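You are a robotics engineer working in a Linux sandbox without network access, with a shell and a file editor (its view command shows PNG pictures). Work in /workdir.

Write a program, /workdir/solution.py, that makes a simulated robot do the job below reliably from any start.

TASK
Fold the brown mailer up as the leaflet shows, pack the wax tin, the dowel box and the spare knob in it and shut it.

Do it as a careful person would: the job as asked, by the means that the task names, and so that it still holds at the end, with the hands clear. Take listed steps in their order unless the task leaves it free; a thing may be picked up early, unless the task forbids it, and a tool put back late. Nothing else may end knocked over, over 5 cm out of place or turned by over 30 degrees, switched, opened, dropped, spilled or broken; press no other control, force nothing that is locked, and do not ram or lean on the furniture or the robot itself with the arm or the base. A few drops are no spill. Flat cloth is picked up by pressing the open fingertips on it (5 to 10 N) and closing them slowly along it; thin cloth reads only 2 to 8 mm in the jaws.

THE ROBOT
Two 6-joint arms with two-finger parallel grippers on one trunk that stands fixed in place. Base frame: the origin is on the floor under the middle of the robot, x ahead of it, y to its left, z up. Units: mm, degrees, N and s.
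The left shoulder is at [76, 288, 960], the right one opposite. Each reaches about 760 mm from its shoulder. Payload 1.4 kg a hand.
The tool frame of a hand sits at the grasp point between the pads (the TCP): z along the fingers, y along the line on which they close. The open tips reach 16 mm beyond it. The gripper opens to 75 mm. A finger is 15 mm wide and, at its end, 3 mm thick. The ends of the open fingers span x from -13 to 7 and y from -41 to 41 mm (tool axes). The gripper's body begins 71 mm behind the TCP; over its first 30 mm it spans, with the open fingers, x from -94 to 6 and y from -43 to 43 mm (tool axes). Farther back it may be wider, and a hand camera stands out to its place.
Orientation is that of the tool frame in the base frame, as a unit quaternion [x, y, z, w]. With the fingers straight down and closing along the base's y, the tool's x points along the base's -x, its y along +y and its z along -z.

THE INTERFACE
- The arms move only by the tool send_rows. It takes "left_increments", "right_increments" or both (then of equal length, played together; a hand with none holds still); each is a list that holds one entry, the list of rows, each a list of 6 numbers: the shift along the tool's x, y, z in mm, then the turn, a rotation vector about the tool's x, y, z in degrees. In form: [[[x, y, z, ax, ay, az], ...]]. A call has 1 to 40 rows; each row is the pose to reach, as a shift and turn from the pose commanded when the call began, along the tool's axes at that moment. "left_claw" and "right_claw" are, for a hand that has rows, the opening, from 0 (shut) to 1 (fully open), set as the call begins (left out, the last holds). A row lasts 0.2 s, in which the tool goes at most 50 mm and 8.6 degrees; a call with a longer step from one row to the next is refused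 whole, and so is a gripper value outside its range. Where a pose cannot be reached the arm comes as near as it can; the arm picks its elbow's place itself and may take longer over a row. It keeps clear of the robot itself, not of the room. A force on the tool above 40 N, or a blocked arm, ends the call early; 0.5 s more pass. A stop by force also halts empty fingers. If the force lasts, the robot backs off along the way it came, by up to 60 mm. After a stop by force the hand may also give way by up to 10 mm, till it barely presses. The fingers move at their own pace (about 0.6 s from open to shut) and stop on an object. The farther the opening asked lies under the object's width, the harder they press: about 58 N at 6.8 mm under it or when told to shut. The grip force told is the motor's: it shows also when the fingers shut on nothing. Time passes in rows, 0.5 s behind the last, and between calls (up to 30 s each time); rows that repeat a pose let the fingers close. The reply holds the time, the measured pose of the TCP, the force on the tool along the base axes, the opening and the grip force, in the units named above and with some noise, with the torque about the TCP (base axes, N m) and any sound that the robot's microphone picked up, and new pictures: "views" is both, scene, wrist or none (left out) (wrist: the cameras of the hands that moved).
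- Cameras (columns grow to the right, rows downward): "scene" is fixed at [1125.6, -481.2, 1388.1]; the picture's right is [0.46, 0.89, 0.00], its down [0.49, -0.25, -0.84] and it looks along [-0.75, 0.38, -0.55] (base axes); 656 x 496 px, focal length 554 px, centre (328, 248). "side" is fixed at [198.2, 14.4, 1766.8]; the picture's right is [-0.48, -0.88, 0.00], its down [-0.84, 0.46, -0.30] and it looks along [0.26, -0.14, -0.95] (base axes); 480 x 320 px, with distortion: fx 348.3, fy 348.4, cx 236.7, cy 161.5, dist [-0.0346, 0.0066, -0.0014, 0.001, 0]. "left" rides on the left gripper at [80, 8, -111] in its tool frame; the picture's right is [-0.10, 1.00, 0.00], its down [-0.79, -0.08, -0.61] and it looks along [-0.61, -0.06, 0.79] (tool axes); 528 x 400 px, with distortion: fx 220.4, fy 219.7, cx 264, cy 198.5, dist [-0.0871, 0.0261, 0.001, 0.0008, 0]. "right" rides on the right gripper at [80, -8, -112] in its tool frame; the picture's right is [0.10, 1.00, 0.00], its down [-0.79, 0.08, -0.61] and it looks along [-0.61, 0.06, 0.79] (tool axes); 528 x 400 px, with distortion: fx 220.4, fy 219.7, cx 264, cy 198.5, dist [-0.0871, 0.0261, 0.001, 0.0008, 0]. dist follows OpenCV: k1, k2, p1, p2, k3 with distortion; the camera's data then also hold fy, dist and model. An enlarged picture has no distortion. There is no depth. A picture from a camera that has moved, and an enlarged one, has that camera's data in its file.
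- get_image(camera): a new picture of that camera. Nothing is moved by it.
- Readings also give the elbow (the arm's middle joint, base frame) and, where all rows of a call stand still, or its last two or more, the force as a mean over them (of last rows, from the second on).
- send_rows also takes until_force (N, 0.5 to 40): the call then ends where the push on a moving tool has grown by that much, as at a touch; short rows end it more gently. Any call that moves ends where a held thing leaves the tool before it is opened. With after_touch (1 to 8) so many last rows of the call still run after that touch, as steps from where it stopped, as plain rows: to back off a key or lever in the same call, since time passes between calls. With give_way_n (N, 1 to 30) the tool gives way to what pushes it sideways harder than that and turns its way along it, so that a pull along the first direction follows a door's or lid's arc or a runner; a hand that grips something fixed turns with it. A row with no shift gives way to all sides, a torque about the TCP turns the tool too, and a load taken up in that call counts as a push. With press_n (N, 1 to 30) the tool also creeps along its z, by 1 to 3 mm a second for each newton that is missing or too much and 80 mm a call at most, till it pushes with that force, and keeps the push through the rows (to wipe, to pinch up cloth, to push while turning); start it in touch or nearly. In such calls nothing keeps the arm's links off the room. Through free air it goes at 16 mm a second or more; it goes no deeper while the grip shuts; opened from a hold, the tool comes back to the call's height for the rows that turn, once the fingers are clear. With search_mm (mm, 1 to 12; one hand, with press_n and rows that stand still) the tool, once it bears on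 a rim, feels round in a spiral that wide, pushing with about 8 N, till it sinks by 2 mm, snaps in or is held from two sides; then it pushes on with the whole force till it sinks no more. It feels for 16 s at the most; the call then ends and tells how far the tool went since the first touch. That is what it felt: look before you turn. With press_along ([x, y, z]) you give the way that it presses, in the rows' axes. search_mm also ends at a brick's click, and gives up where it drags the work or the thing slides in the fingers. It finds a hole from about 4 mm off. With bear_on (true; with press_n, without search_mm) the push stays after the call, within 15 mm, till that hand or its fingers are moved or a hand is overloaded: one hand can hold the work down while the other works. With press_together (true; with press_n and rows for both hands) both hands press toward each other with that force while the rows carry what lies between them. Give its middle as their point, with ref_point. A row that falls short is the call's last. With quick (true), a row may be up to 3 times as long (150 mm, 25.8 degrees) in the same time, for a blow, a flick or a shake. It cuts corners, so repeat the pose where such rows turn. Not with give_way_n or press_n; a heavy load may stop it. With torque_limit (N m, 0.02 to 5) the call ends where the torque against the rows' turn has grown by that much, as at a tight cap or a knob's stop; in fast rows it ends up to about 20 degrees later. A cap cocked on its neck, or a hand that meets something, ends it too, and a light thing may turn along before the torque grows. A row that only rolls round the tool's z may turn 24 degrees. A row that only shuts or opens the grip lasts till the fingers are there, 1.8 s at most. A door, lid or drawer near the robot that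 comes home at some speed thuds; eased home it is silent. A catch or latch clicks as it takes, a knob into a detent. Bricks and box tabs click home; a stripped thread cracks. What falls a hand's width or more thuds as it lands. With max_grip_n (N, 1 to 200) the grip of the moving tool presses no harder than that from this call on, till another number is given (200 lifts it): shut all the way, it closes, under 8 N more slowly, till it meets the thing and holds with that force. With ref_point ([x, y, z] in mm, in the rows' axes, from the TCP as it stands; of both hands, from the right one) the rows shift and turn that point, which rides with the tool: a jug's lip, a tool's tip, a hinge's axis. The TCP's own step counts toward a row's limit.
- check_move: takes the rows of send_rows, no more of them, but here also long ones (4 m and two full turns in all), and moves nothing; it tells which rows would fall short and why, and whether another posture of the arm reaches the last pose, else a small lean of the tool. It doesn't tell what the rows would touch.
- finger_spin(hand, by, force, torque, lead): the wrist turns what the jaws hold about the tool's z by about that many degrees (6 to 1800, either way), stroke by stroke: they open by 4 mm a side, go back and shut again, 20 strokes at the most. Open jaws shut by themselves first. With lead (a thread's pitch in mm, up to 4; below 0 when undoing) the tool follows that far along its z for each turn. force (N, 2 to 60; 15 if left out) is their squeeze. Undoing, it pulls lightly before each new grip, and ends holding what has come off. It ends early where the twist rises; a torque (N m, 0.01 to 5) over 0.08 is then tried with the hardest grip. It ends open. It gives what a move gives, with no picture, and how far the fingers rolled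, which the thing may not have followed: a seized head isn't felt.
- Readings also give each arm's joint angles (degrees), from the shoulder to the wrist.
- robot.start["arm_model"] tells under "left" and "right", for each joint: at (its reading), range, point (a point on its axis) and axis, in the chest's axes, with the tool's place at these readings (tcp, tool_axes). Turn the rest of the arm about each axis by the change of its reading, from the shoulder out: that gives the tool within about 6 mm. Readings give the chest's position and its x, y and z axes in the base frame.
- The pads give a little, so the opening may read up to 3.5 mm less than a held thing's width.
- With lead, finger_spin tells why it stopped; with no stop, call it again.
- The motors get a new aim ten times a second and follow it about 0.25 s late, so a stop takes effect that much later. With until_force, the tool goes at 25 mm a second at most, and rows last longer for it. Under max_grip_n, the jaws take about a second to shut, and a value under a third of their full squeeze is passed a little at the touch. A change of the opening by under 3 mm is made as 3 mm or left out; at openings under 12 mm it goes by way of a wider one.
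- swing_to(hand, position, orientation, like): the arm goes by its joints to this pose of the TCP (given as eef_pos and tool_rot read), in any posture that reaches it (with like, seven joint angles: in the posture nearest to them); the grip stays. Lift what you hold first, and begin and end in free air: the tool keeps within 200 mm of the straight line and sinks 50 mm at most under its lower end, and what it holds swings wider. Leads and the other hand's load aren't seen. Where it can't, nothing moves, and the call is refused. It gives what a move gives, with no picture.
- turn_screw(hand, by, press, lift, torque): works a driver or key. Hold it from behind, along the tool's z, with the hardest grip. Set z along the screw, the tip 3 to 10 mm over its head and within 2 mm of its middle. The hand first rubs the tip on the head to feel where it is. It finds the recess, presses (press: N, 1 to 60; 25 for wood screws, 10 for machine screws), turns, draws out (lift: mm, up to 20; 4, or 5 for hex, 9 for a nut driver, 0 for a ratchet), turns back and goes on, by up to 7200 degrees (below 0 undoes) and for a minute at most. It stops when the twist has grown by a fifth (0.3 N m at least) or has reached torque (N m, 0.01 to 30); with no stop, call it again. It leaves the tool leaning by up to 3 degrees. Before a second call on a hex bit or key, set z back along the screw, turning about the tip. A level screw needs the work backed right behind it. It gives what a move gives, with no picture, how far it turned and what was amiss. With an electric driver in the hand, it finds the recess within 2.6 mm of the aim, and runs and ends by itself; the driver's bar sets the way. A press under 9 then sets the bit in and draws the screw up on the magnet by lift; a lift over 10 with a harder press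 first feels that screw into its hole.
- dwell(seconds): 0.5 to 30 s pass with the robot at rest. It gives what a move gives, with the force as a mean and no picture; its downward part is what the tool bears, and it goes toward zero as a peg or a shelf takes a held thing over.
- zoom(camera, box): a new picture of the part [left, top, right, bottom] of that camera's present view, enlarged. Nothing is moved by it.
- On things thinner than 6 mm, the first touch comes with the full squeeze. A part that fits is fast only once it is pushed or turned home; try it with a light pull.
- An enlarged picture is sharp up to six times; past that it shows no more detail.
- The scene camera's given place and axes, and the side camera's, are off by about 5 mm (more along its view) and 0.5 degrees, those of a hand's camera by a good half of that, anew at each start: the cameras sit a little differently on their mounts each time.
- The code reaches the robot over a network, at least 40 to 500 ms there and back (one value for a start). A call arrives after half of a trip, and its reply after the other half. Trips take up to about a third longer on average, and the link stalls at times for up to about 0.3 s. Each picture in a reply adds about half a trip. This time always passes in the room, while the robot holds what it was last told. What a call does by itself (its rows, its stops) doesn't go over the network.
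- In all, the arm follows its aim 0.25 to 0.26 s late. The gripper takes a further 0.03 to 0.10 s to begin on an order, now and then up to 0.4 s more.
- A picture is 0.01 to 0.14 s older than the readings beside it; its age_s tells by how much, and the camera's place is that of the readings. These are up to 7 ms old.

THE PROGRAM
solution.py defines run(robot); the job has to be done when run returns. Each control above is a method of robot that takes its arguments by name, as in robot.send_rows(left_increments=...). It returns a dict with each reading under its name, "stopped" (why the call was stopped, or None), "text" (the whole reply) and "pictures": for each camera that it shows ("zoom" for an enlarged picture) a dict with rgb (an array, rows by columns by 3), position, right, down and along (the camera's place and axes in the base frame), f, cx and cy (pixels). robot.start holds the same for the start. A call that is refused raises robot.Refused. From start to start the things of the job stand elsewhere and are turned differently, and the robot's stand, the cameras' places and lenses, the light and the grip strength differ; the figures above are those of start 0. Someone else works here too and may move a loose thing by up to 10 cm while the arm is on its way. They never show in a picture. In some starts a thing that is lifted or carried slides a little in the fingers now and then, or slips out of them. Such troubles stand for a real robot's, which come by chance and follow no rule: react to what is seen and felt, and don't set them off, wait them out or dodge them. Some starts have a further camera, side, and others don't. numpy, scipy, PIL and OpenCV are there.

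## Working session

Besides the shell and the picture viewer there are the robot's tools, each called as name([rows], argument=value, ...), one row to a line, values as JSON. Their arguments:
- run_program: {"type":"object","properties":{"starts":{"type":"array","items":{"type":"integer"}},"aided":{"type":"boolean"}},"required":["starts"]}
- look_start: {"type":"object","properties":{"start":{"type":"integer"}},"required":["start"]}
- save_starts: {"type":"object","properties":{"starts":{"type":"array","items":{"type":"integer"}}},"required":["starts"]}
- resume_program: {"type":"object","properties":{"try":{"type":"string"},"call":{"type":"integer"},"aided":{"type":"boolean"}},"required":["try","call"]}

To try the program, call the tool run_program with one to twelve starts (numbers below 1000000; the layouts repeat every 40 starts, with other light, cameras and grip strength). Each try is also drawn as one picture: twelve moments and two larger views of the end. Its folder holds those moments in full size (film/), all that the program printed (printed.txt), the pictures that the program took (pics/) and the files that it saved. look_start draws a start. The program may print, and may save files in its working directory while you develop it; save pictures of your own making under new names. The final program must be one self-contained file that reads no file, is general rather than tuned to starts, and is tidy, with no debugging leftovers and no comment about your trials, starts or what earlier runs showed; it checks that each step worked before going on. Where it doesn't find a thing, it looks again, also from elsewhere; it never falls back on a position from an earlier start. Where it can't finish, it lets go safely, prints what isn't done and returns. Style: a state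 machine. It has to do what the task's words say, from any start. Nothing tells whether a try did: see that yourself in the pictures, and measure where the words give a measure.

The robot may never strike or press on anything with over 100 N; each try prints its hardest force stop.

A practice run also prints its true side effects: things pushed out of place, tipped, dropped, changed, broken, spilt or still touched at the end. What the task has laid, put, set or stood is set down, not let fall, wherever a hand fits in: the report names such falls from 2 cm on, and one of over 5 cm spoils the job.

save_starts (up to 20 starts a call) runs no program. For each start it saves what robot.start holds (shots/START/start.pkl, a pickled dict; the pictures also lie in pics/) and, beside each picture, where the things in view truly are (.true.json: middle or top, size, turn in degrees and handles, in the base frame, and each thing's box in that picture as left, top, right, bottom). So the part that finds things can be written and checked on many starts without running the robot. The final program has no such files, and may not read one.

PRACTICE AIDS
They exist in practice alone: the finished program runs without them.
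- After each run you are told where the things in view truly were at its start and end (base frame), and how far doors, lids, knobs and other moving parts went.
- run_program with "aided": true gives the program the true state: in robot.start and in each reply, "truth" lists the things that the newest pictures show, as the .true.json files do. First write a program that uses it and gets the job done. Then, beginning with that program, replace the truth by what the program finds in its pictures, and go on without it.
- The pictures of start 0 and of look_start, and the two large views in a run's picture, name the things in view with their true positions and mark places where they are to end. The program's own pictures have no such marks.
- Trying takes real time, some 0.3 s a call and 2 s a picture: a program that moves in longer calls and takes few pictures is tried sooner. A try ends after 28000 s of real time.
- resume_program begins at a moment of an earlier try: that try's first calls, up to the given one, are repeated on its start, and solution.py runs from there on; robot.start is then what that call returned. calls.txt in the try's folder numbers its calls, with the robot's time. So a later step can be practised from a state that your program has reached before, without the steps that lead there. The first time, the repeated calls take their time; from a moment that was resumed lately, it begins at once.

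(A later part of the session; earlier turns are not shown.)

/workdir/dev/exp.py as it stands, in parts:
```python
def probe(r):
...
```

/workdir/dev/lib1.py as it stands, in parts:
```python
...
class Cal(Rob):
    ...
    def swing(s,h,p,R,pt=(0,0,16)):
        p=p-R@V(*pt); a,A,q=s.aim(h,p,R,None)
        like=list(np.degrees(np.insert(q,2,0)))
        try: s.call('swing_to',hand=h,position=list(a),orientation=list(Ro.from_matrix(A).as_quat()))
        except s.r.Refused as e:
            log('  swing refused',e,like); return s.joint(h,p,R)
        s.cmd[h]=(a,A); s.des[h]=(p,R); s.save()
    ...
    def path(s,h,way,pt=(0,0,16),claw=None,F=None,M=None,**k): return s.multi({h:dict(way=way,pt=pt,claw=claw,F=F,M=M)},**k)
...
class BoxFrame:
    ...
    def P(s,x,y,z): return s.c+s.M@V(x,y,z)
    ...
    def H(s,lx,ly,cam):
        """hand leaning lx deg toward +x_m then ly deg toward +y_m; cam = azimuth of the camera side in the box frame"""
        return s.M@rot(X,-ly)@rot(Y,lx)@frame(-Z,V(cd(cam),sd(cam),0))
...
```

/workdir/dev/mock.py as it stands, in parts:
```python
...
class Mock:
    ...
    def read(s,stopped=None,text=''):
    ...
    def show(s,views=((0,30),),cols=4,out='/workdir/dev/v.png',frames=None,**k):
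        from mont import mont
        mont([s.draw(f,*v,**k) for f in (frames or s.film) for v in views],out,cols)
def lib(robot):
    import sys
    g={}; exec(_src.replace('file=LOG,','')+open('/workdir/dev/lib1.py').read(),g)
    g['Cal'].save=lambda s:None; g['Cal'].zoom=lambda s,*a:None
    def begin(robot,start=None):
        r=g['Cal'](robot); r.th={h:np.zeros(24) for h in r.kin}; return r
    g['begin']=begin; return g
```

```bash
cd /workdir; ls; ls dev
```

```text
dev
pics
runs
shots
solution.py
start0
cal9.pkl
cal9b.pkl
exp.py
flat.py
geo.py
kin.py
last.sh
lib0.py
lib1.py
m0.png
m1.py
m16.png
m24.png
m32.png
m8.png
mk.sh
mock.py
mont.py
old
ortho.py
survey.py
t1.py
t2.py
t3.py
t4.py
t5.py
t6.py
t7.py
theta9.pkl
v.png
v2.png
```

```bash
cd /workdir; cat dev/lib0.py; cat dev/lib1.py; cat dev/exp.py; cat dev/mk.sh; cat dev/last.sh
```

```text
import numpy as np, cv2, time, pickle
from scipy.spatial.transform import Rotation as Ro
np.set_printoptions(precision=1,suppress=True,linewidth=200)
LOG=open('log.txt','w')
def log(*a): print(*a,file=LOG,flush=True)
def unit(v): v=np.array(v,float); return v/np.linalg.norm(v)
def rot(ax,deg): return Ro.from_rotvec(unit(ax)*np.radians(deg)).as_matrix()
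def frame(z,x):
    z=unit(z); x=np.array(x,float); x=unit(x-z*(x@z)); return np.stack([x,np.cross(z,x),z],1)
X,Y,Z=np.eye(3)
V=lambda *a: np.array(a,float)
class Kin:
    def __init__(s,m,chest):
        i=[0,1,3,4,5,6]; s.i=i
        s.at=np.radians(np.array(m['at'])[i]); s.rng=np.radians(np.array(m['range'])[i])
        s.pt=np.array(m['point'])[i]+chest; s.ax=np.array([unit(a) for a in np.array(m['axis'])[i]])
        s.tcp=np.array(m['tcp'])+chest; s.R=Ro.from_matrix(np.array(m['tool_axes']).T).as_matrix()
        s.K=[np.cross(np.eye(3),a) for a in s.ax]
    def fk(s,q):
        R=np.eye(3); t=np.zeros(3); P=[];A=[]
        for k in range(6):
            P.append(R@s.pt[k]+t); A.append(R@s.ax[k]); d=q[k]-s.at[k]; K=s.K[k]
            R=R@(np.eye(3)+np.sin(d)*K+(1-np.cos(d))*K@K); t=P[-1]-R@s.pt[k]
        p=R@s.tcp+t; P=np.array(P); A=np.array(A)
        return p,R@s.R,np.vstack([np.cross(A,p-P).T,A.T]),P
    def ik(s,p,R,q=None):
        if q is None:
            w=p+R@V(-44,0,-166)-s.pt[0]; q=np.radians(V(np.degrees(np.arctan2(w[1],w[0]))*s.ax[0][2],30,90,55,90,0))
        q=q.copy()
        for _ in range(40):
            a,A,J,_=s.fk(q); e=np.r_[p-a,200*Ro.from_matrix(R@A.T).as_rotvec()]
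            if np.abs(e).max()<.02: break
            J[3:]*=200; d=np.linalg.solve(J.T@J+4*np.eye(6),J.T@e); q+=d*min(1,.5/np.abs(d).max())
        else: return q,-99.
        return q,np.degrees(min((q-s.rng[:,0]).min(),(s.rng[:,1]-q).min()))
def sd(a): return np.sin(np.radians(a))
def cd(a): return np.cos(np.radians(a))
KP=V(450,400,400,11,11,11)
class Rob:
    def __init__(s,robot,cmd=None):
        s.r=robot; s.last=robot.start; s.n=0; s.truth={}
        s.cmd={h:s.pose(h) for h in ('left','right')}
        if cmd: s.cmd=cmd
        s.cmds={}; s.des={}
        if 'arm_model' in robot.start: s.kin={h:Kin(robot.start['arm_model'][h],V(0,0,960)) for h in ('left','right')}
        s.take(robot.start)
    def take(s,r):
        if 'left_eef_pos' in r: s.last=r
        for t in r.get('truth') or []: s.truth[t['name'].replace('brown mailer ','')]=dict(t,n=s.n)
    def call(s,name,**k):
        r=getattr(s.r,name)(**k); s.n+=1; s.take(r); return r
    def save(s):
        s.cmds[s.n]=(dict(s.cmd),{k:v for k,v in s.last.items() if k not in('pictures','text','truth')},dict(s.truth)); pickle.dump(s.cmds,open('cmds.pkl','wb'))
    def pose(s,h): return V(*s.last[h+'_eef_pos']),Ro.from_quat(s.last[h+'_tool_rot']).as_matrix()
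    def swing(s,h,p,R,pt=(0,0,16)):
        p=p-R@V(*pt)
        s.call('swing_to',hand=h,position=list(p),orientation=list(Ro.from_matrix(R).as_quat())); s.cmd[h]=s.des[h]=(p,R); s.save()
    def path(s,h,way,pt=(0,0,16),step=30,ang=6,claw=None,hold=0,F=None,**k):
        p0,R0=s.des.get(h,s.cmd[h]); pt=V(*pt); P=[]; a,A=p0+R0@pt,R0
        for b,B in way:
            B=A if B is None else B
            rv=Ro.from_matrix(A.T@B).as_rotvec()
            n=int(max(1,np.ceil(np.linalg.norm(b-a)/step),np.ceil(np.degrees(np.linalg.norm(rv))/ang)))
            for i in range(1,n+1):
                R=A@Ro.from_rotvec(rv*i/n).as_matrix(); P.append((a+(b-a)*i/n-R@pt,R))
            a,A=b,B
        s.des[h]=P[-1]
        if F is not None:
            K=s.kin[h]; q=np.radians(np.array(s.last[h+'_joint angles'])[K.i]); Q=[]
            for p,R in P:
                q,m=K.ik(p,R,q); J=K.fk(q)[2]
                Q.append(K.fk(q-J.T@np.r_[F,np.cross(R@pt,F)]/1000/KP)[:2])
            P=Q
        P+=[P[-1]]*hold
        while P:
            c,P=P[:40],P[40:]; p0,R0=s.cmd[h]
            rows=[[float(v) for v in np.r_[R0.T@(p-p0),Ro.from_matrix(R0.T@R).as_rotvec(degrees=True)]] for p,R in c]
            kk=dict(k); kk[h+'_increments']=[rows]
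            if claw is not None: kk[h+'_claw']=claw
            r=s.call('send_rows',**kk); s.cmd[h]=c[-1]
            extra=[l for l in r['text'].split('\n') if not l.startswith(('left_','right_','chest','clock','left joints','right joints','stops so','stopped'))]
            if extra: log('  text',extra)
            if 'out of reach' in r['text'] or 'passed its limit' in r['text']: raise SystemError('short')
            if r['stopped'] or 'press_n' in k:
                log('  stopped',r['stopped']); s.cmd[h]=s.pose(h); break
        s.save(); return r
    def go(s,h,p,R=None,**k): return s.path(h,[(p,R)],**k)
    def tip(s,h,pt=(0,0,16)): p,R=s.pose(h); return p+R@V(*pt)
    def rep(s,tag,h):
        log(s.n,*(tag if isinstance(tag,tuple) else [tag]),'e',s.pose(h)[0]-s.cmd[h][0],'F',V(*s.last[h+'_force']),s.angles())
    def angles(s):
        m=s.truth.get('brown mailer',{})
        return '%d,%d,%d,%d'%(*m['centre'],m['yaw'])+' '+' '.join(''.join(w[0] for w in n.split())+('=' if t['n']==s.n else '~')+'%.0f'%t['now'] for n,t in s.truth.items() if 'now' in t and abs(t['now'])>.6)
    def zoom(s,P,w,cam='scene'):
        if not hasattr(s,'cams'): s.cams={}
        if cam not in s.cams or cam in('left','right'): s.cams[cam]=s.call('get_image',camera=cam)['pictures'][cam]
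        p=s.cams[cam]; d=np.array(P)-p['position']; z=d@p['along']; H,W=p['rgb'].shape[:2]
        u=p['f']*d@p['right']/z+p['cx']; v=p['f']*d@p['down']/z+p['cy']; h=w*p['f']/z/2
        r=s.call('zoom',camera=cam,box=[int(max(0,u-h)),int(max(0,v-.75*h)),int(min(W,u+h)),int(min(H,v+.75*h))]); s.save(); return r['pictures']['zoom']
    def mailer(s):
        m=s.truth['brown mailer']; return V(*m['centre'][:2],740),rot(Z,m['yaw'])

def guard(f):
    def g(robot):
        try: f(robot)
        except Exception as e:
            import traceback; log(''.join(traceback.format_exc().splitlines(True)[3:5]),repr(e))
    return g
def resume(robot,run,n):
    cmd,last,truth=pickle.load(open(f'/workdir/runs/{run}/cmds.pkl','rb'))[n]
    if 'left_eef_pos' not in robot.start: robot.start.update(last)
    robot.start['arm_model']=pickle.load(open('/workdir/shots/%d/start.pkl'%(int(run.split('start')[1])%40),'rb'))['arm_model']
    r=Rob(robot,dict(cmd)); r.n=n
    for k,v in truth.items(): r.truth.setdefault(k,v)
    return r
def sk(v): return np.cross(np.eye(3),v)
class Cal(Rob):
    """poses in and out are TRUE poses"""
    def setcal(s,start): s.th=pickle.load(open(f'/workdir/dev/theta{start}.pkl','rb'))
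    def q(s,h): return np.radians(np.array(s.last[h+'_joint angles'])[s.kin[h].i])
    def err(s,h,q):
        K=s.kin[h]; p,R,J,pts=K.fk(q); A=J[3:].T; r=np.pi/180
        Jj=np.vstack([J[:3]*r,J[3:]]); Jb=np.block([[np.eye(3),-sk(p-K.pt[0])*r],[np.zeros((3,3)),np.eye(3)]])
        com=p+R@V(-30,0,-110); tau=np.array([A[k]@np.cross(com-pts[k],-Z) for k in range(6)])/100
        e=np.hstack([Jj,Jb,Jj*tau])@s.th[h][:18]; return e[:3],Ro.from_rotvec(e[3:]*r).as_matrix()
    def true(s,h):
        p,R=s.pose(h); d,E=s.err(h,s.q(h)); return p+d,E@R
    def tip(s,h,pt=(0,0,16)): p,R=s.true(h); return p+R@V(*pt)
    def aim(s,h,p,R,q,F=None,pt=None,M=None):
        K=s.kin[h]; q,m=K.ik(p,R,q)
        if m<0: log('  ik margin',m,p)
        d,E=s.err(h,q); p,R=p-d,E.T@R
        if F is not None:
            q,m=K.ik(p,R,q); J=K.fk(q)[2]
            p,R=K.fk(q-J.T@np.r_[F,np.cross(R@pt,F)+(0 if M is None else M*1000)]/1000/KP)[:2]
        return p,R,q
    def swing(s,h,p,R,pt=(0,0,16)):
        p=p-R@V(*pt); a,A,q=s.aim(h,p,R,None)
        like=list(np.degrees(np.insert(q,2,0)))
        try: s.call('swing_to',hand=h,position=list(a),orientation=list(Ro.from_matrix(A).as_quat()))
        except s.r.Refused as e:
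            log('  swing refused',e,like); return s.joint(h,p,R)
        s.cmd[h]=(a,A); s.des[h]=(p,R); s.save()
    def joint(s,h,p,R):
        K=s.kin[h]; q0=s.q(h); q1=K.ik(p,R)[0]; p0=K.fk(q0)[0]
        s.path(h,[(p0+(p-p0)*t,K.fk(q0+(q1-q0)*t)[1]) for t in np.linspace(0,1,9)[1:]],pt=(0,0,0),step=45,ang=8)
    def interp(s,h,way,pt,step,ang):
        p0,R0=s.des.get(h) or s.true(h); P=[]; a,A=p0+R0@pt,R0
        for b,B in way:
            B=A if B is None else B
            rv=Ro.from_matrix(A.T@B).as_rotvec()
            n=int(max(1,np.ceil(np.linalg.norm(b-a)/step),np.ceil(np.degrees(np.linalg.norm(rv))/ang)))
            for i in range(1,n+1):
                R=A@Ro.from_rotvec(rv*i/n).as_matrix(); P.append((a+(b-a)*i/n-R@pt,R))
            a,A=b,B
        return P
    def path(s,h,way,pt=(0,0,16),claw=None,F=None,M=None,**k): return s.multi({h:dict(way=way,pt=pt,claw=claw,F=F,M=M)},**k)
    def multi(s,jobs,step=30,ang=6,hold=0,**k):
        Ps={h:s.interp(h,j['way'],V(*j.get('pt',(0,0,16))),step,ang) for h,j in jobs.items()}
        n=max(map(len,Ps.values())); kk=dict(k)
        for h,j in jobs.items():
            P=Ps[h]; s.des[h]=P[-1]; q=s.q(h); Q=[]
            for p,R in P:
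                p,R,q=s.aim(h,p,R,q,j.get('F'),V(*j.get('pt',(0,0,16))),j.get('M')); Q.append((p,R))
            Ps[h]=Q
            if j.get('claw') is not None: kk[h+'_claw']=j['claw']
        def split(a,b): return max(np.linalg.norm(b[0]-a[0])/45,np.degrees(Ro.from_matrix(a[1].T@b[1]).magnitude())/8)
        def mix(a,b,t): return a[0]+(b[0]-a[0])*t,a[1]@Ro.from_rotvec(Ro.from_matrix(a[1].T@b[1]).as_rotvec()*t).as_matrix()
        for h in jobs: Ps[h]=[s.cmd[h]]+Ps[h]+[Ps[h][-1]]*(n-len(Ps[h])+hold)
        cuts=[int(max(1,np.ceil(max(split(Ps[h][i],Ps[h][i+1]) for h in jobs)))) for i in range(n+hold)]
        for h in jobs: Ps[h]=[mix(Ps[h][i],Ps[h][i+1],(j+1)/c) for i,c in enumerate(cuts) for j in range(c)]
        for i in range(0,sum(cuts),40):
            for h in jobs:
                p0,R0=s.cmd[h]
                kk[h+'_increments']=[[[float(v) for v in np.r_[R0.T@(p-p0),Ro.from_matrix(R0.T@R).as_rotvec(degrees=True)]] for p,R in Ps[h][i:i+40]]]
            r=s.call('send_rows',**kk)
            for h in jobs: s.cmd[h]=Ps[h][i:i+40][-1]
            extra=[l for l in r['text'].split('\n') if l and not l.startswith(('left_','right_','chest','clock','left joints','right joints','stops so','stopped'))]
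            if extra: log('  text',extra)
            if 'out of reach' in r['text'] or 'passed its limit' in r['text']: raise SystemError('short')
            if r['stopped'] or 'press_n' in k:
                log('  stopped',r['stopped'])
                for h in jobs: s.cmd[h]=s.pose(h); s.des[h]=s.true(h)
                break
        s.save(); return r
    def save(s):
        s.cmds[s.n]=(dict(s.cmd),{k:v for k,v in s.last.items() if k not in('pictures','text','truth')},dict(s.truth),dict(s.des)); pickle.dump(s.cmds,open('cmds.pkl','wb'))
    def look(s,cam='side'): s.call('get_image',camera=cam); s.save()
def begin(robot,start):
    r=Cal(robot); r.setcal(start); return r
def resume(robot,run,n):
    cmd,last,truth,des=pickle.load(open(f'/workdir/runs/{run}/cmds.pkl','rb'))[n]; st=int(run.split('start')[1])
    if 'left_eef_pos' not in robot.start: robot.start.update(last)
    robot.start['arm_model']=pickle.load(open('/workdir/shots/%d/start.pkl'%(st%40),'rb'))['arm_model']
    r=Cal(robot,dict(cmd)); r.n=n; r.des=dict(des); r.setcal(st)
    for k,v in truth.items(): r.truth.setdefault(k,v)
    return r
DOWN=frame(-Z,-X); PARK={'left':V(230,480,980),'right':V(230,-480,980)}
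class BoxFrame:
    def __init__(s,r): s.c,s.M=r.mailer()
    def P(s,x,y,z): return s.c+s.M@V(x,y,z)
    def D(s,x,y,z=0): return s.M@V(x,y,z)
    def H(s,lx,ly,cam):
        """hand leaning lx deg toward +x_m then ly deg toward +y_m; cam = azimuth of the camera side in the box frame"""
        return s.M@rot(X,-ly)@rot(Y,lx)@frame(-Z,V(cd(cam),sd(cam),0))
def snap(r,tag,*hs):
    for h in hs: r.rep((tag,h[0],'w',r.last[h+'_gripper_width']),h)
    if hasattr(r.r,'snap'): r.r.snap(str(tag))
def probe(r):
    L,R='left','right'; b=BoxFrame(r)
    r.go(L,r.tip(L)+40*Z); r.go(L,b.P(-70,-20,90),b.H(-15,0,180),claw=0)
    r.swing(R,b.P(75,20,90),b.H(30,0,-30)); r.go(R,b.P(75,20,5),claw=0); r.go(R,b.P(75,20,1.6),F=22*Z); snap(r,'pin',R)
    b=BoxFrame(r); A=lambda a,rad=40,off=3.5: b.P(-45,-56-rad*cd(a)-off*sd(a),.8+rad*sd(a)-off*cd(a))
    def over(am):
        r.path(L,[(b.P(-45,-95,75),b.H(-15,-25,180)),(A(65),None)]+[(A(a),b.H(-15,min(20,a-100) if a>75 else -25,180)) for a in range(70,am,8)]+[(A(am),None)],hold=1); snap(r,('over',am),L)
        r.path(L,[(A(a),None) for a in range(am,80,-10)]+[(b.P(-45,-85,75),None)]); r.look(); snap(r,'rest',L)
    def back(am):
        r.path(L,[(b.P(-45,-30,75),b.H(-15,10,180))]+[(A(a,40,-3),None) for a in range(105,am,-8)]+[(A(am,40,-2),None)],hold=1); snap(r,('back',am),L)
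        r.path(L,[(A(a,40,-4),None) for a in range(am,110,10)]+[(b.P(-45,-30,75),None)]); r.look(); snap(r,'rest',L)
    back(45); back(5); over(120); over(160); over(180); back(45)
def run(robot):
    probe(resume(robot,'028_start9',78))
cd /workdir; (cat dev/lib0.py dev/lib1.py dev/exp.py; echo "run=guard(run)") > solution.py; mkdir -p dev/old; cp dev/exp.py dev/old/exp_$(ls -d runs/* | sort -V | tail -1 | cut -c6-8)_next.py
#!/bin/bash
cd /workdir; d=$(ls -d runs/* | sort -V | tail -1); echo $d; cat $d/log.txt; python3 dev/mont.py  dev/v.png ${1:-3} ${2:-0.7} $(ls $d/pics/*${3:-zoom}.png 2>/dev/null| grep -v /000) 2>/dev/null
```

```bash
cd /workdir; cat dev/mock.py; cat dev/m1.py
```

```text
"""Local physics mock-up (dev only) with the robot's API."""
import numpy as np, mujoco, pickle, cv2
from scipy.spatial.transform import Rotation as Ro
from scipy.spatial import ConvexHull
_src=open('/workdir/dev/lib0.py').read().replace("LOG=open('log.txt','w')",''); _g={}; exec(_src,_g); Kin,V,rot,unit=_g['Kin'],_g['V'],_g['rot'],_g['unit']
def arc(cx,cy,r,a0,a1,n=4): return [(cx+r*np.cos(a),cy+r*np.sin(a)) for a in np.radians(np.linspace(a0,a1,n))]
def rect(x0,x1,y0,y1): return [(x0,y0),(x1,y0),(x1,y1),(x0,y1)]
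def sym(p): return p+[(-x,y) for x,y in p[::-1]]
PAN={'base':(None,None,None,rect(-95.7,95.7,-56,56),0),
 'front wall':('base',(0,-56),(-1,0),rect(-93.4,93.4,-109.3,-56),187),
 'back wall':('base',(0,56),(1,0),rect(-93.4,93.4,56,110.1),187),
 'lid':('back wall',(0,110.1),(1,0),rect(-87.4,87.4,110.1,219.6),175),
 'tuck flap':('lid',(0,219.6),(1,0),sym([(83.3,219.6)]+arc(61.3,247.2,22,0,90)),167)}
for n,s in (('right',1),('left',-1)):
    f=lambda P: [(s*x,y) for x,y in P]; ax=(0,-s)
    ear=[(93.4,57.7),(143,57.7),(145.5,60.5),(145.5,92),(120,106),(93.4,108.5)]
    PAN[n+' front ear']=('front wall',(s*93.4,-83),ax,f([(x,-y) for x,y in ear]),51)
    PAN[n+' back ear']=('back wall',(s*93.4,83),ax,f(ear),51)
    PAN[n+' lid wing']=('lid',(s*87.4,165),ax,f([(87.4,216),(133.4,200),(133.4,165),(130,152),(122,139),(112,125.5),(100,115.5),(87.4,111)]),104)
    PAN[n+' outer wall']=('base',(s*95.7,0),ax,f(rect(95.7,149.8,-56,56)),112)
    PAN[n+' wall top']=(n+' outer wall',(s*149.8,0),ax,f(rect(149.8,154.6,-54,54)),110)
    PAN[n+' inner wall']=(n+' wall top',(s*154.6,0),ax,f([(154.6,-53.5),(207.7,-51),(207.7,51),(154.6,53.5)]),107)
def fmt(a,k=1e-3): return ' '.join('%.6g'%(v*k) for v in np.ravel(a))
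class Refused(Exception): pass
class Mock:
    Refused=Refused
    def __init__(s,pose=(350,0,-90),edge=200,bend={},items={},lo=-30,hi=178,stiff=1.,mu=.55):
        st=pickle.load(open('/workdir/shots/9/start.pkl','rb')); s.am=st['arm_model']
        s.kin={h:Kin(s.am[h],V(0,0,960)) for h in ('left','right')}
        meshes=[]; s.shape={}
        def mesh(name,pts,rgb,extra=''):
            meshes.append(f'<mesh name="{name}" vertex="{fmt(pts)}"/>'); s.shape[name]=(np.array(pts,float),rgb)
            return f'<geom name="{name}" type="mesh" mesh="{name}" {extra}/>'
        def box(x0,x1,y0,y1,z0,z1): return [(x,y,z) for x in (x0,x1) for y in (y0,y1) for z in (z0,z1)]
        def cyl(a,b,r):
            a,b=np.array(a,float),np.array(b,float); d=unit(b-a); u=unit(np.cross(d,[.3,.5,.8])); v=np.cross(d,u)
            return [c+r*(u*np.cos(t)+v*np.sin(t)) for c in (a,b) for t in np.arange(10)*np.pi/5]
        def panel(n):
            par,o,ax,poly,L=PAN[n]; id=n.replace(' ','_'); area=ConvexHull(poly).volume
            g=mesh(id,[(x,y,z) for x,y in poly for z in (-.8,.8)],(90,140,190),f'mass="{area*4.5e-7+1e-4}" friction="{mu}" contype="1" conaffinity="15" solref="0.004 1"')
            j='<freejoint name="box"/>' if par is None else f'<joint name="{id}" pos="{fmt((*o,0))}" axis="{ax[0]} {ax[1]} 0" range="{lo} {hi}" stiffness="{stiff*L*1e-3}" damping="{L*1.5e-5}" armature="2e-5" solreflimit="0.004 1"/>'
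            pos=f'pos="{fmt((pose[0],pose[1],740.8))}" euler="0 0 {pose[2]}"' if par is None else ''
            return f'<body name="{id}" {pos}>{j}{g}'+''.join(panel(c) for c in PAN if PAN[c][0]==n)+'</body>'
        arms='';act='';eq=''
        for h,ct,ca in (('left',2,13),('right',4,11)):
            K=s.kin[h]; T=lambda P: np.array(P,float)@K.R.T+K.tcp; c=f'contype="{ct}" conaffinity="{ca}" mass="0" friction="0.7" solref="0.004 1"'; col=(70,70,70) if h=='left' else (100,80,70)
            P=K.pt; W=T([(-44,0,-166)])[0]; x=''
            geo=['',mesh(h+'1',cyl(P[1],P[2],36),(200,200,200),c),mesh(h+'2',cyl(P[2],P[3],34),(200,200,200),c),
                 mesh(h+'3',cyl(P[3]-34*K.ax[3],P[3]+34*K.ax[3],34),col,c)+mesh(h+'3b',cyl(P[4],P[4]-K.ax[5]*0+ (P[3]-P[4])*.5,32),col,c),
                 mesh(h+'4',cyl(W+K.ax[4]*60,W-K.ax[4]*30,30),col,c),
                 mesh(h+'body',T(box(-94,6,-43,43,-101,-71)),col,c)+mesh(h+'rail',T(box(-80,-10,-43,43,-71,-62)),col,c)+mesh(h+'cyl',T(cyl((-44,0,-101),(-44,0,-170),29)),col,c)
                 +mesh(h+'stalk',T(box(-20,80,-6,6,-128,-116)),col,c)+mesh(h+'cam',T(box(74,104,-20,20,-136,-104)),col,c)]
            for sg,fn in ((1,'a'),(-1,'b')):
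                def sec(z,x0,t): return [(x,sg*y,z) for x in (x0,6) for y in (0,t)]
                cf=c.replace('solref="0.004 1"','solref="0.006 1"')
                geo[5]+=f'<body gravcomp="1"><inertial pos="{fmt(K.tcp)}" mass="0.05" diaginertia="1e-4 1e-4 1e-4"/><joint name="{h}{fn}" type="slide" axis="{fmt(sg*K.R[:,1],1)}" range="0 0.0375" damping="20" armature="0.1"/>'\
                  +mesh(h+fn+'0',T(sec(16,-6,2.5)+sec(-15,-33,7)),col,cf)+mesh(h+fn+'1',T(sec(-15,-33,7)+sec(-42,-62,17)+sec(-60,-62,22)),col,cf.replace('0.7','0.5'))+'</body>'
            for k in range(6):
                m=(.5,1.2,1,.4,.3,.6)[k]; cm=(P[0],(P[1]+P[2])/2,(P[2]+P[3])/2,P[3],P[4],T([(-44,0,-100)])[0])[k]
                x+=f'<body gravcomp="1"><inertial pos="{fmt(cm)}" mass="{m}" diaginertia="0.002 0.002 0.002"/><joint name="{h}{k}" pos="{fmt(P[k])}" axis="{fmt(K.ax[k],1)}" armature="{.05 if k<3 else .003}" damping="{(30,30,25,.7,.7,.5)[k]}" frictionloss="{.4 if k<3 else .02}"/>'+geo[k]
                act+=f'<position name="{h}{k}" joint="{h}{k}" kp="{_g["KP"][k]}"/>'
            arms+=x+'</body>'*6
            act+=f'<position name="{h}g" joint="{h}a" kp="34000" forcelimited="true" forcerange="-116 116"/>'; eq+=f'<joint joint1="{h}a" joint2="{h}b" solref="0.003 1"/>'
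        it=''
        for n,(x,y,yaw) in items.items():
            pts={'wax tin':cyl((0,0,-10),(0,0,10),26),'dowel box':box(-30,30,-19,19,-10,10),'spare knob':cyl((0,0,-11),(0,0,11),17)}[n]
            it+=f'<body name="{n}" pos="{fmt((x,y,751.5))}" euler="0 0 {yaw}"><freejoint/>'+mesh(n,pts,(80,200,80),'mass="0.03" friction="0.5" contype="1" conaffinity="15"')+'</body>'
        beam=mesh('beam',box(-60,120,-480,480,830,885),(40,40,40),'contype="8" conaffinity="0"')
        card=panel('base')
        xml=f'''<mujoco><option timestep="0.001" integrator="implicitfast" cone="elliptic" impratio="10"><flag multiccd="enable"/></option><default><geom solimp="0.95 0.99 0.001"/></default><asset>{"".join(meshes)}</asset><worldbody>
        <geom name="table" type="box" pos="{fmt((edge+500,0,715))}" size="0.5 0.8 0.025" friction="{mu}" contype="8" conaffinity="0" solref="0.004 1"/>{beam}{card}{arms}{it}</worldbody><actuator>{act}</actuator><equality>{eq}</equality></mujoco>'''
        m=s.m=mujoco.MjModel.from_xml_string(xml); d=s.d=mujoco.MjData(m); s.edge=edge; s.items=list(items)
        s.hn=[n for n in PAN if n!='base']; s.hq=np.array([m.joint(n.replace(' ','_')).qposadr[0] for n in s.hn]); s.peak=np.zeros(len(s.hn))
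        for n,a in bend.items(): i=s.hn.index(n); d.qpos[s.hq[i]]=np.radians(a); s.peak[i]=a/.58+10.3
        s.jq={h:np.array([m.joint(h+str(k)).qposadr[0] for k in range(6)]) for h in s.kin}; s.ac={h:np.array([m.actuator(h+str(k)).id for k in range(6)]) for h in s.kin}
        s.cmd={};s.aim={};s.claw={};s.gw={}
        for h,y in (('left',480),('right',-480)):
            p,R=V(230,y,996),np.diag([-1.,1,-1]); q=s.kin[h].ik(p,R)[0]; s.cmd[h]=(p,R); s.aim[h]=q
            d.qpos[s.jq[h]]=d.ctrl[s.ac[h]]=q-s.kin[h].at; s.claw[h]=s.gw[h]=.0375
            for f in 'ab': d.qpos[m.joint(h+f).qposadr[0]]=.0375
        s.warn=set(); s.film=[]; s.run(.3); s.start=s.read(); s.start['arm_model']=s.am; s.every=None
    def q(s,h): return s.d.qpos[s.jq[h]]+s.kin[h].at
    def wrench(s,h):
        J=s.kin[h].fk(s.q(h))[2].copy(); J[:3]/=1000
        return np.linalg.solve(J.T,s.d.qfrc_constraint[[s.m.joint(h+str(k)).dofadr[0] for k in range(6)]])
    def run(s,T,to={}):
        m,d=s.m,s.d; n=int(round(T/.005)); a0={h:s.aim[h].copy() for h in to}
        for i in range(n):
            for h in to: d.ctrl[s.ac[h]]=a0[h]+(to[h]-a0[h])*(i+1)/n-s.kin[h].at
            for h in s.kin:
                s.gw[h]+=np.clip(s.claw[h]-s.gw[h],-.0003,.0003); d.ctrl[m.actuator(h+'g').id]=s.gw[h]
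            s.peak=np.maximum(s.peak,np.degrees(d.qpos[s.hq])); m.qpos_spring[s.hq]=np.radians(np.maximum(0,.58*s.peak-6))
            mujoco.mj_step(m,d,5)
        s.aim.update(to)
            a,b=sorted((m.geom(c.geom1).name,m.geom(c.geom2).name))
            rob=[x for x in (a,b) if x.startswith(('left','right')) and '_' not in x]
            if rob and not(len(rob)==1 and rob[0][-2:] in('a0','b0')): s.warn.add(a+'|'+b)
        if getattr(s,'every',None) and d.time-s.tl>=s.every: s.snap('%.1f'%d.time); s.tl=d.time
    def read(s,stopped=None,text=''):
        d=s.d; r=dict(stopped=stopped,text=text,clock=d.time,pictures={})
        for h,K in s.kin.items():
            q=s.q(h); p,R=K.fk(q)[:2]; w=s.wrench(h)
            r.update({h+'_eef_pos':list(p),h+'_tool_rot':list(Ro.from_matrix(R).as_quat()),h+'_force':list(w[:3]),h+'_moment':list(w[3:]),h+'_joint angles':list(np.degrees(np.insert(q,2,0))),
              h+'_gripper_width':round(2000*d.qpos[s.m.joint(h+'a').qposadr[0]],1),h+'_grip_force':round(-d.actuator_force[s.m.actuator(h+'g').id]/2,1)})
        b=d.body('base'); R=b.xmat.reshape(3,3)
        r['truth']=[dict(name='brown mailer',centre=list(b.xpos*1000),yaw=np.degrees(np.arctan2(R[1,0],R[0,0])),tilt=np.degrees(np.arccos(min(1,R[2,2]))),R=R.copy())]+[dict(name='brown mailer '+n,now=np.degrees(d.qpos[i])) for n,i in zip(s.hn,s.hq)]
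        for n in s.items: b=d.body(n); r['truth'].append(dict(name=n,centre=list(b.xpos*1000),yaw=np.degrees(np.arctan2(b.xmat[3],b.xmat[0]))))
        if s.warn: r['text']+='\ntouch '+' '.join(sorted(s.warn)); s.warn=set()
        return r
    def send_rows(s,**k):
        hs=[h for h in s.kin if h+'_increments' in k]; c0=dict(s.cmd); text=''
        for h in hs:
            if k.get(h+'_claw') is not None: s.claw[h]=k[h+'_claw']*.0375
            if 'max_grip_n' in k: s.m.actuator_forcerange[s.m.actuator(h+'g').id]=(-2*min(58,k['max_grip_n']),116)
        for i in range(len(k[hs[0]+'_increments'][0])):
            to={}
            for h in hs:
                row=np.array(k[h+'_increments'][0][i]); p,R=c0[h]; P=(p+R@row[:3],R@Ro.from_rotvec(row[3:],degrees=True).as_matrix())
                if np.linalg.norm(P[0]-s.cmd[h][0])>50.01 or np.degrees(Ro.from_matrix(P[1].T@s.cmd[h][1]).magnitude())>8.61: raise Refused('row steps too far')
                q,mg=s.kin[h].ik(*P,s.aim[h])
                if mg<0: return s.read(None,f'{h} hand out of reach {np.degrees(q).round()} {mg:.0f}')
                to[h]=q; s.cmd[h]=P
            s.run(.2,to)
            for h in hs:
                if np.linalg.norm(s.wrench(h)[:3])>40:
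                    for g in hs: s.cmd[g]=s.kin[g].fk(s.q(g))[:2]
                    s.run(.5,{g:s.q(g) for g in hs}); return s.read('force')
        s.run(.4); return s.read()
    def swing_to(s,hand,position,orientation,like=None):
        P=(np.array(position),Ro.from_quat(orientation).as_matrix()); q,mg=s.kin[hand].ik(*P)
        if mg<0: raise Refused(f'no way {np.degrees(q).round()}')
        q0=s.aim[hand].copy()
        for i in range(6): s.run(.2,{hand:q0+(q-q0)*(i+1)/6})
        s.cmd[hand]=P; s.run(.4); return s.read()
    def dwell(s,seconds): s.run(min(seconds,1)); return s.read()
    def get_image(s,camera): return s.read()
    def state(s): return pickle.dumps((s.d.qpos.copy(),s.d.ctrl.copy(),s.peak,s.cmd,s.aim,s.claw,s.gw,s.m.actuator_forcerange.copy()))
    def restore(s,b):
        s.d.qpos[:],s.d.ctrl[:],s.peak,s.cmd,s.aim,s.claw,s.gw,s.m.actuator_forcerange[:]=pickle.loads(b); s.d.qvel[:]=0; s.run(.05); s.start=dict(s.read(),arm_model=s.am)
    def snap(s,tag=''):
        d=s.d; s.film.append((tag,{n:(d.body(s.m.geom(n).bodyid[0]).xpos*1000,d.body(s.m.geom(n).bodyid[0]).xmat.reshape(3,3).copy()) for n in s.shape}))
    def draw(s,fr,az,el,W=420,H=330,scale=.95):
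        tag,poses=fr; c,B=poses['base']; yaw=np.degrees(np.arctan2(B[1,0],B[0,0])); Rz=rot([0,0,1],yaw+az)
        right=Rz@V(1,0,0); fw=Rz@rot([1,0,0],-el)@V(0,1,0); up=np.cross(right,fw); c=V(c[0],c[1],815)
        img=np.full((H,W,3),235,np.uint8); zb=np.full((H,W),1e9,np.float32); L=unit(-fw+up*.6+right*.3)
        if not hasattr(s,'hull'): s.hull={n:ConvexHull(p) for n,(p,_) in s.shape.items()}
        for n,(pts,col) in s.shape.items():
            if n=='beam' or n[-1] in '12' and n[-2] not in 'ab': continue
            hd=[h for h in ('left','right') if n.startswith(h) and '_' not in n]
            if hd and np.linalg.norm((poses[hd[0]+'body'][1]@s.shape[hd[0]+'body'][0].mean(0)+poses[hd[0]+'body'][0]-c)[:2])>370: continue
            p,R=poses[n]; P=pts@R.T+p-c; uv=np.c_[W/2+P@right*scale,H/2-P@up*scale]; z=P@fw; hu=s.hull[n]
            for t,e in zip(hu.simplices,hu.equations):
                N=R@e[:3]
                if N@fw>-1e-3: continue
                x0,y0=np.maximum(np.floor(uv[t].min(0)),0).astype(int); x1,y1=np.minimum(np.ceil(uv[t].max(0))+1,(W,H)).astype(int)
                if x1<=x0 or y1<=y0: continue
                mk=np.zeros((y1-y0,x1-x0),np.uint8); cv2.fillConvexPoly(mk,np.round((uv[t]-(x0,y0))*16).astype(np.int32),1,shift=4)
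                gx,gy=np.meshgrid(np.arange(x0,x1),np.arange(y0,y1))
                zz=np.clip(z[t[0]]-((gx-uv[t[0],0])*(N@right)-(gy-uv[t[0],1])*(N@up))/scale/(N@fw),z[t].min(),z[t].max())
                ok=(mk>0)&(zz<zb[y0:y1,x0:x1]); zb[y0:y1,x0:x1][ok]=zz[ok]
                k=(.55+.6*max(0,N@L))*(1 if n not in [x.replace(' ','_') for x in PAN] else 1-.1*(list(s.shape).index(n)%3))
                img[y0:y1,x0:x1][ok]=np.clip(np.array(col)*k,0,255)
        g=np.minimum(zb,2000); edge=(np.abs(cv2.Laplacian(g,cv2.CV_32F))>6); img[edge]=img[edge]//2
        cv2.putText(img,str(tag),(3,12),0,.45,(0,0,200),1); return img
    def show(s,views=((0,30),),cols=4,out='/workdir/dev/v.png',frames=None,**k):
        from mont import mont
        mont([s.draw(f,*v,**k) for f in (frames or s.film) for v in views],out,cols)
def lib(robot):
    import sys
    g={}; exec(_src.replace('file=LOG,','')+open('/workdir/dev/lib1.py').read(),g)
    g['Cal'].save=lambda s:None; g['Cal'].zoom=lambda s,*a:None
    def begin(robot,start=None):
        r=g['Cal'](robot); r.th={h:np.zeros(24) for h in r.kin}; return r
    g['begin']=begin; return g
import sys,time; sys.path.insert(0,'dev')
from mock import *
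robot=Mock((339,120,-62),bend={'front wall':77}); globals().update(lib(robot)); exec(open('dev/exp.py').read())
r=begin(robot)
try: probe(r)
finally: robot.show(((0,25),),4,frames=robot.film[:8])
```

```bash
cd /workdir
cat > dev/m1.py <<'E'
import sys,time; sys.path.insert(0,'dev')
from mock import *
robot=Mock((339,120,-62),bend={'front wall':77}); globals().update(lib(robot)); exec(open('dev/exp.py').read())
r=begin(robot); b=BoxFrame(r); r.swing('left',b.P(-70,-20,70),b.H(-15,0,180))
try: probe(r)
finally: robot.show(((0,25),),4,frames=robot.film[:8])
E
python3 dev/m1.py
```

```text
6 pin r w -0.3 e [-6.2 20.8 22.9] F [ 0.6 -0.2 26.2] 338,120,740,-62 fw=77
7 ('back', 45) l w -0.0 e [ 3.1 -1.2  0.7] F [1.  0.9 3.4] 338,119,740,-61 fw=46
9 rest l w 0.0 e [-0.   0.  -0.4] F [-0.3 -1.  -1.3] 338,120,740,-61 fw=77
10 ('back', 5) l w -0.0 e [ 1.6 -2.4  1.5] F [2.8 2.3 5.5] 338,119,740,-61 fw=7
12 rest l w 0.0 e [-0.   0.  -0.4] F [-0.3 -1.  -1.3] 338,119,740,-61 fw=77
13 ('over', 120) l w -0.1 e [-5.9 -3.3  2.3] F [-1.9 -1.6  2.4] 338,119,740,-61 fw=112
15 rest l w 0.0 e [ 0.4 -0.3 -0.1] F [ 2.4  0.1 -0.7] 338,120,740,-61 fw=77
16 ('over', 160) l w -0.2 e [-15.9  -6.7   7.5] F [-2.3 -1.8  7.2] 339,121,740,-62 fw=130
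18 rest l w 0.0 e [ 0.4 -0.3 -0.1] F [ 2.5  0.1 -0.7] 340,121,740,-63 fw=77
  text ['touch front_wall|lefta1']
19 ('over', 180) l w -0.3 e [-23.6  -8.5  10.8] F [-3.3 -2.1  8.9] 341,123,740,-63 fw=128
  text ['touch front_wall|lefta1']
21 rest l w 0.0 e [ 0.4 -0.3 -0.1] F [ 2.5  0.1 -0.7] 343,124,740,-65 fw=77
22 ('back', 45) l w 0.0 e [ 1.8 -1.2  0.8] F [0.8 1.  3.6] 343,124,740,-65 fw=38
24 rest l w 0.0 e [-0.   0.  -0.4] F [-0.3 -1.  -1.3] 343,124,740,-65 fw=77
```

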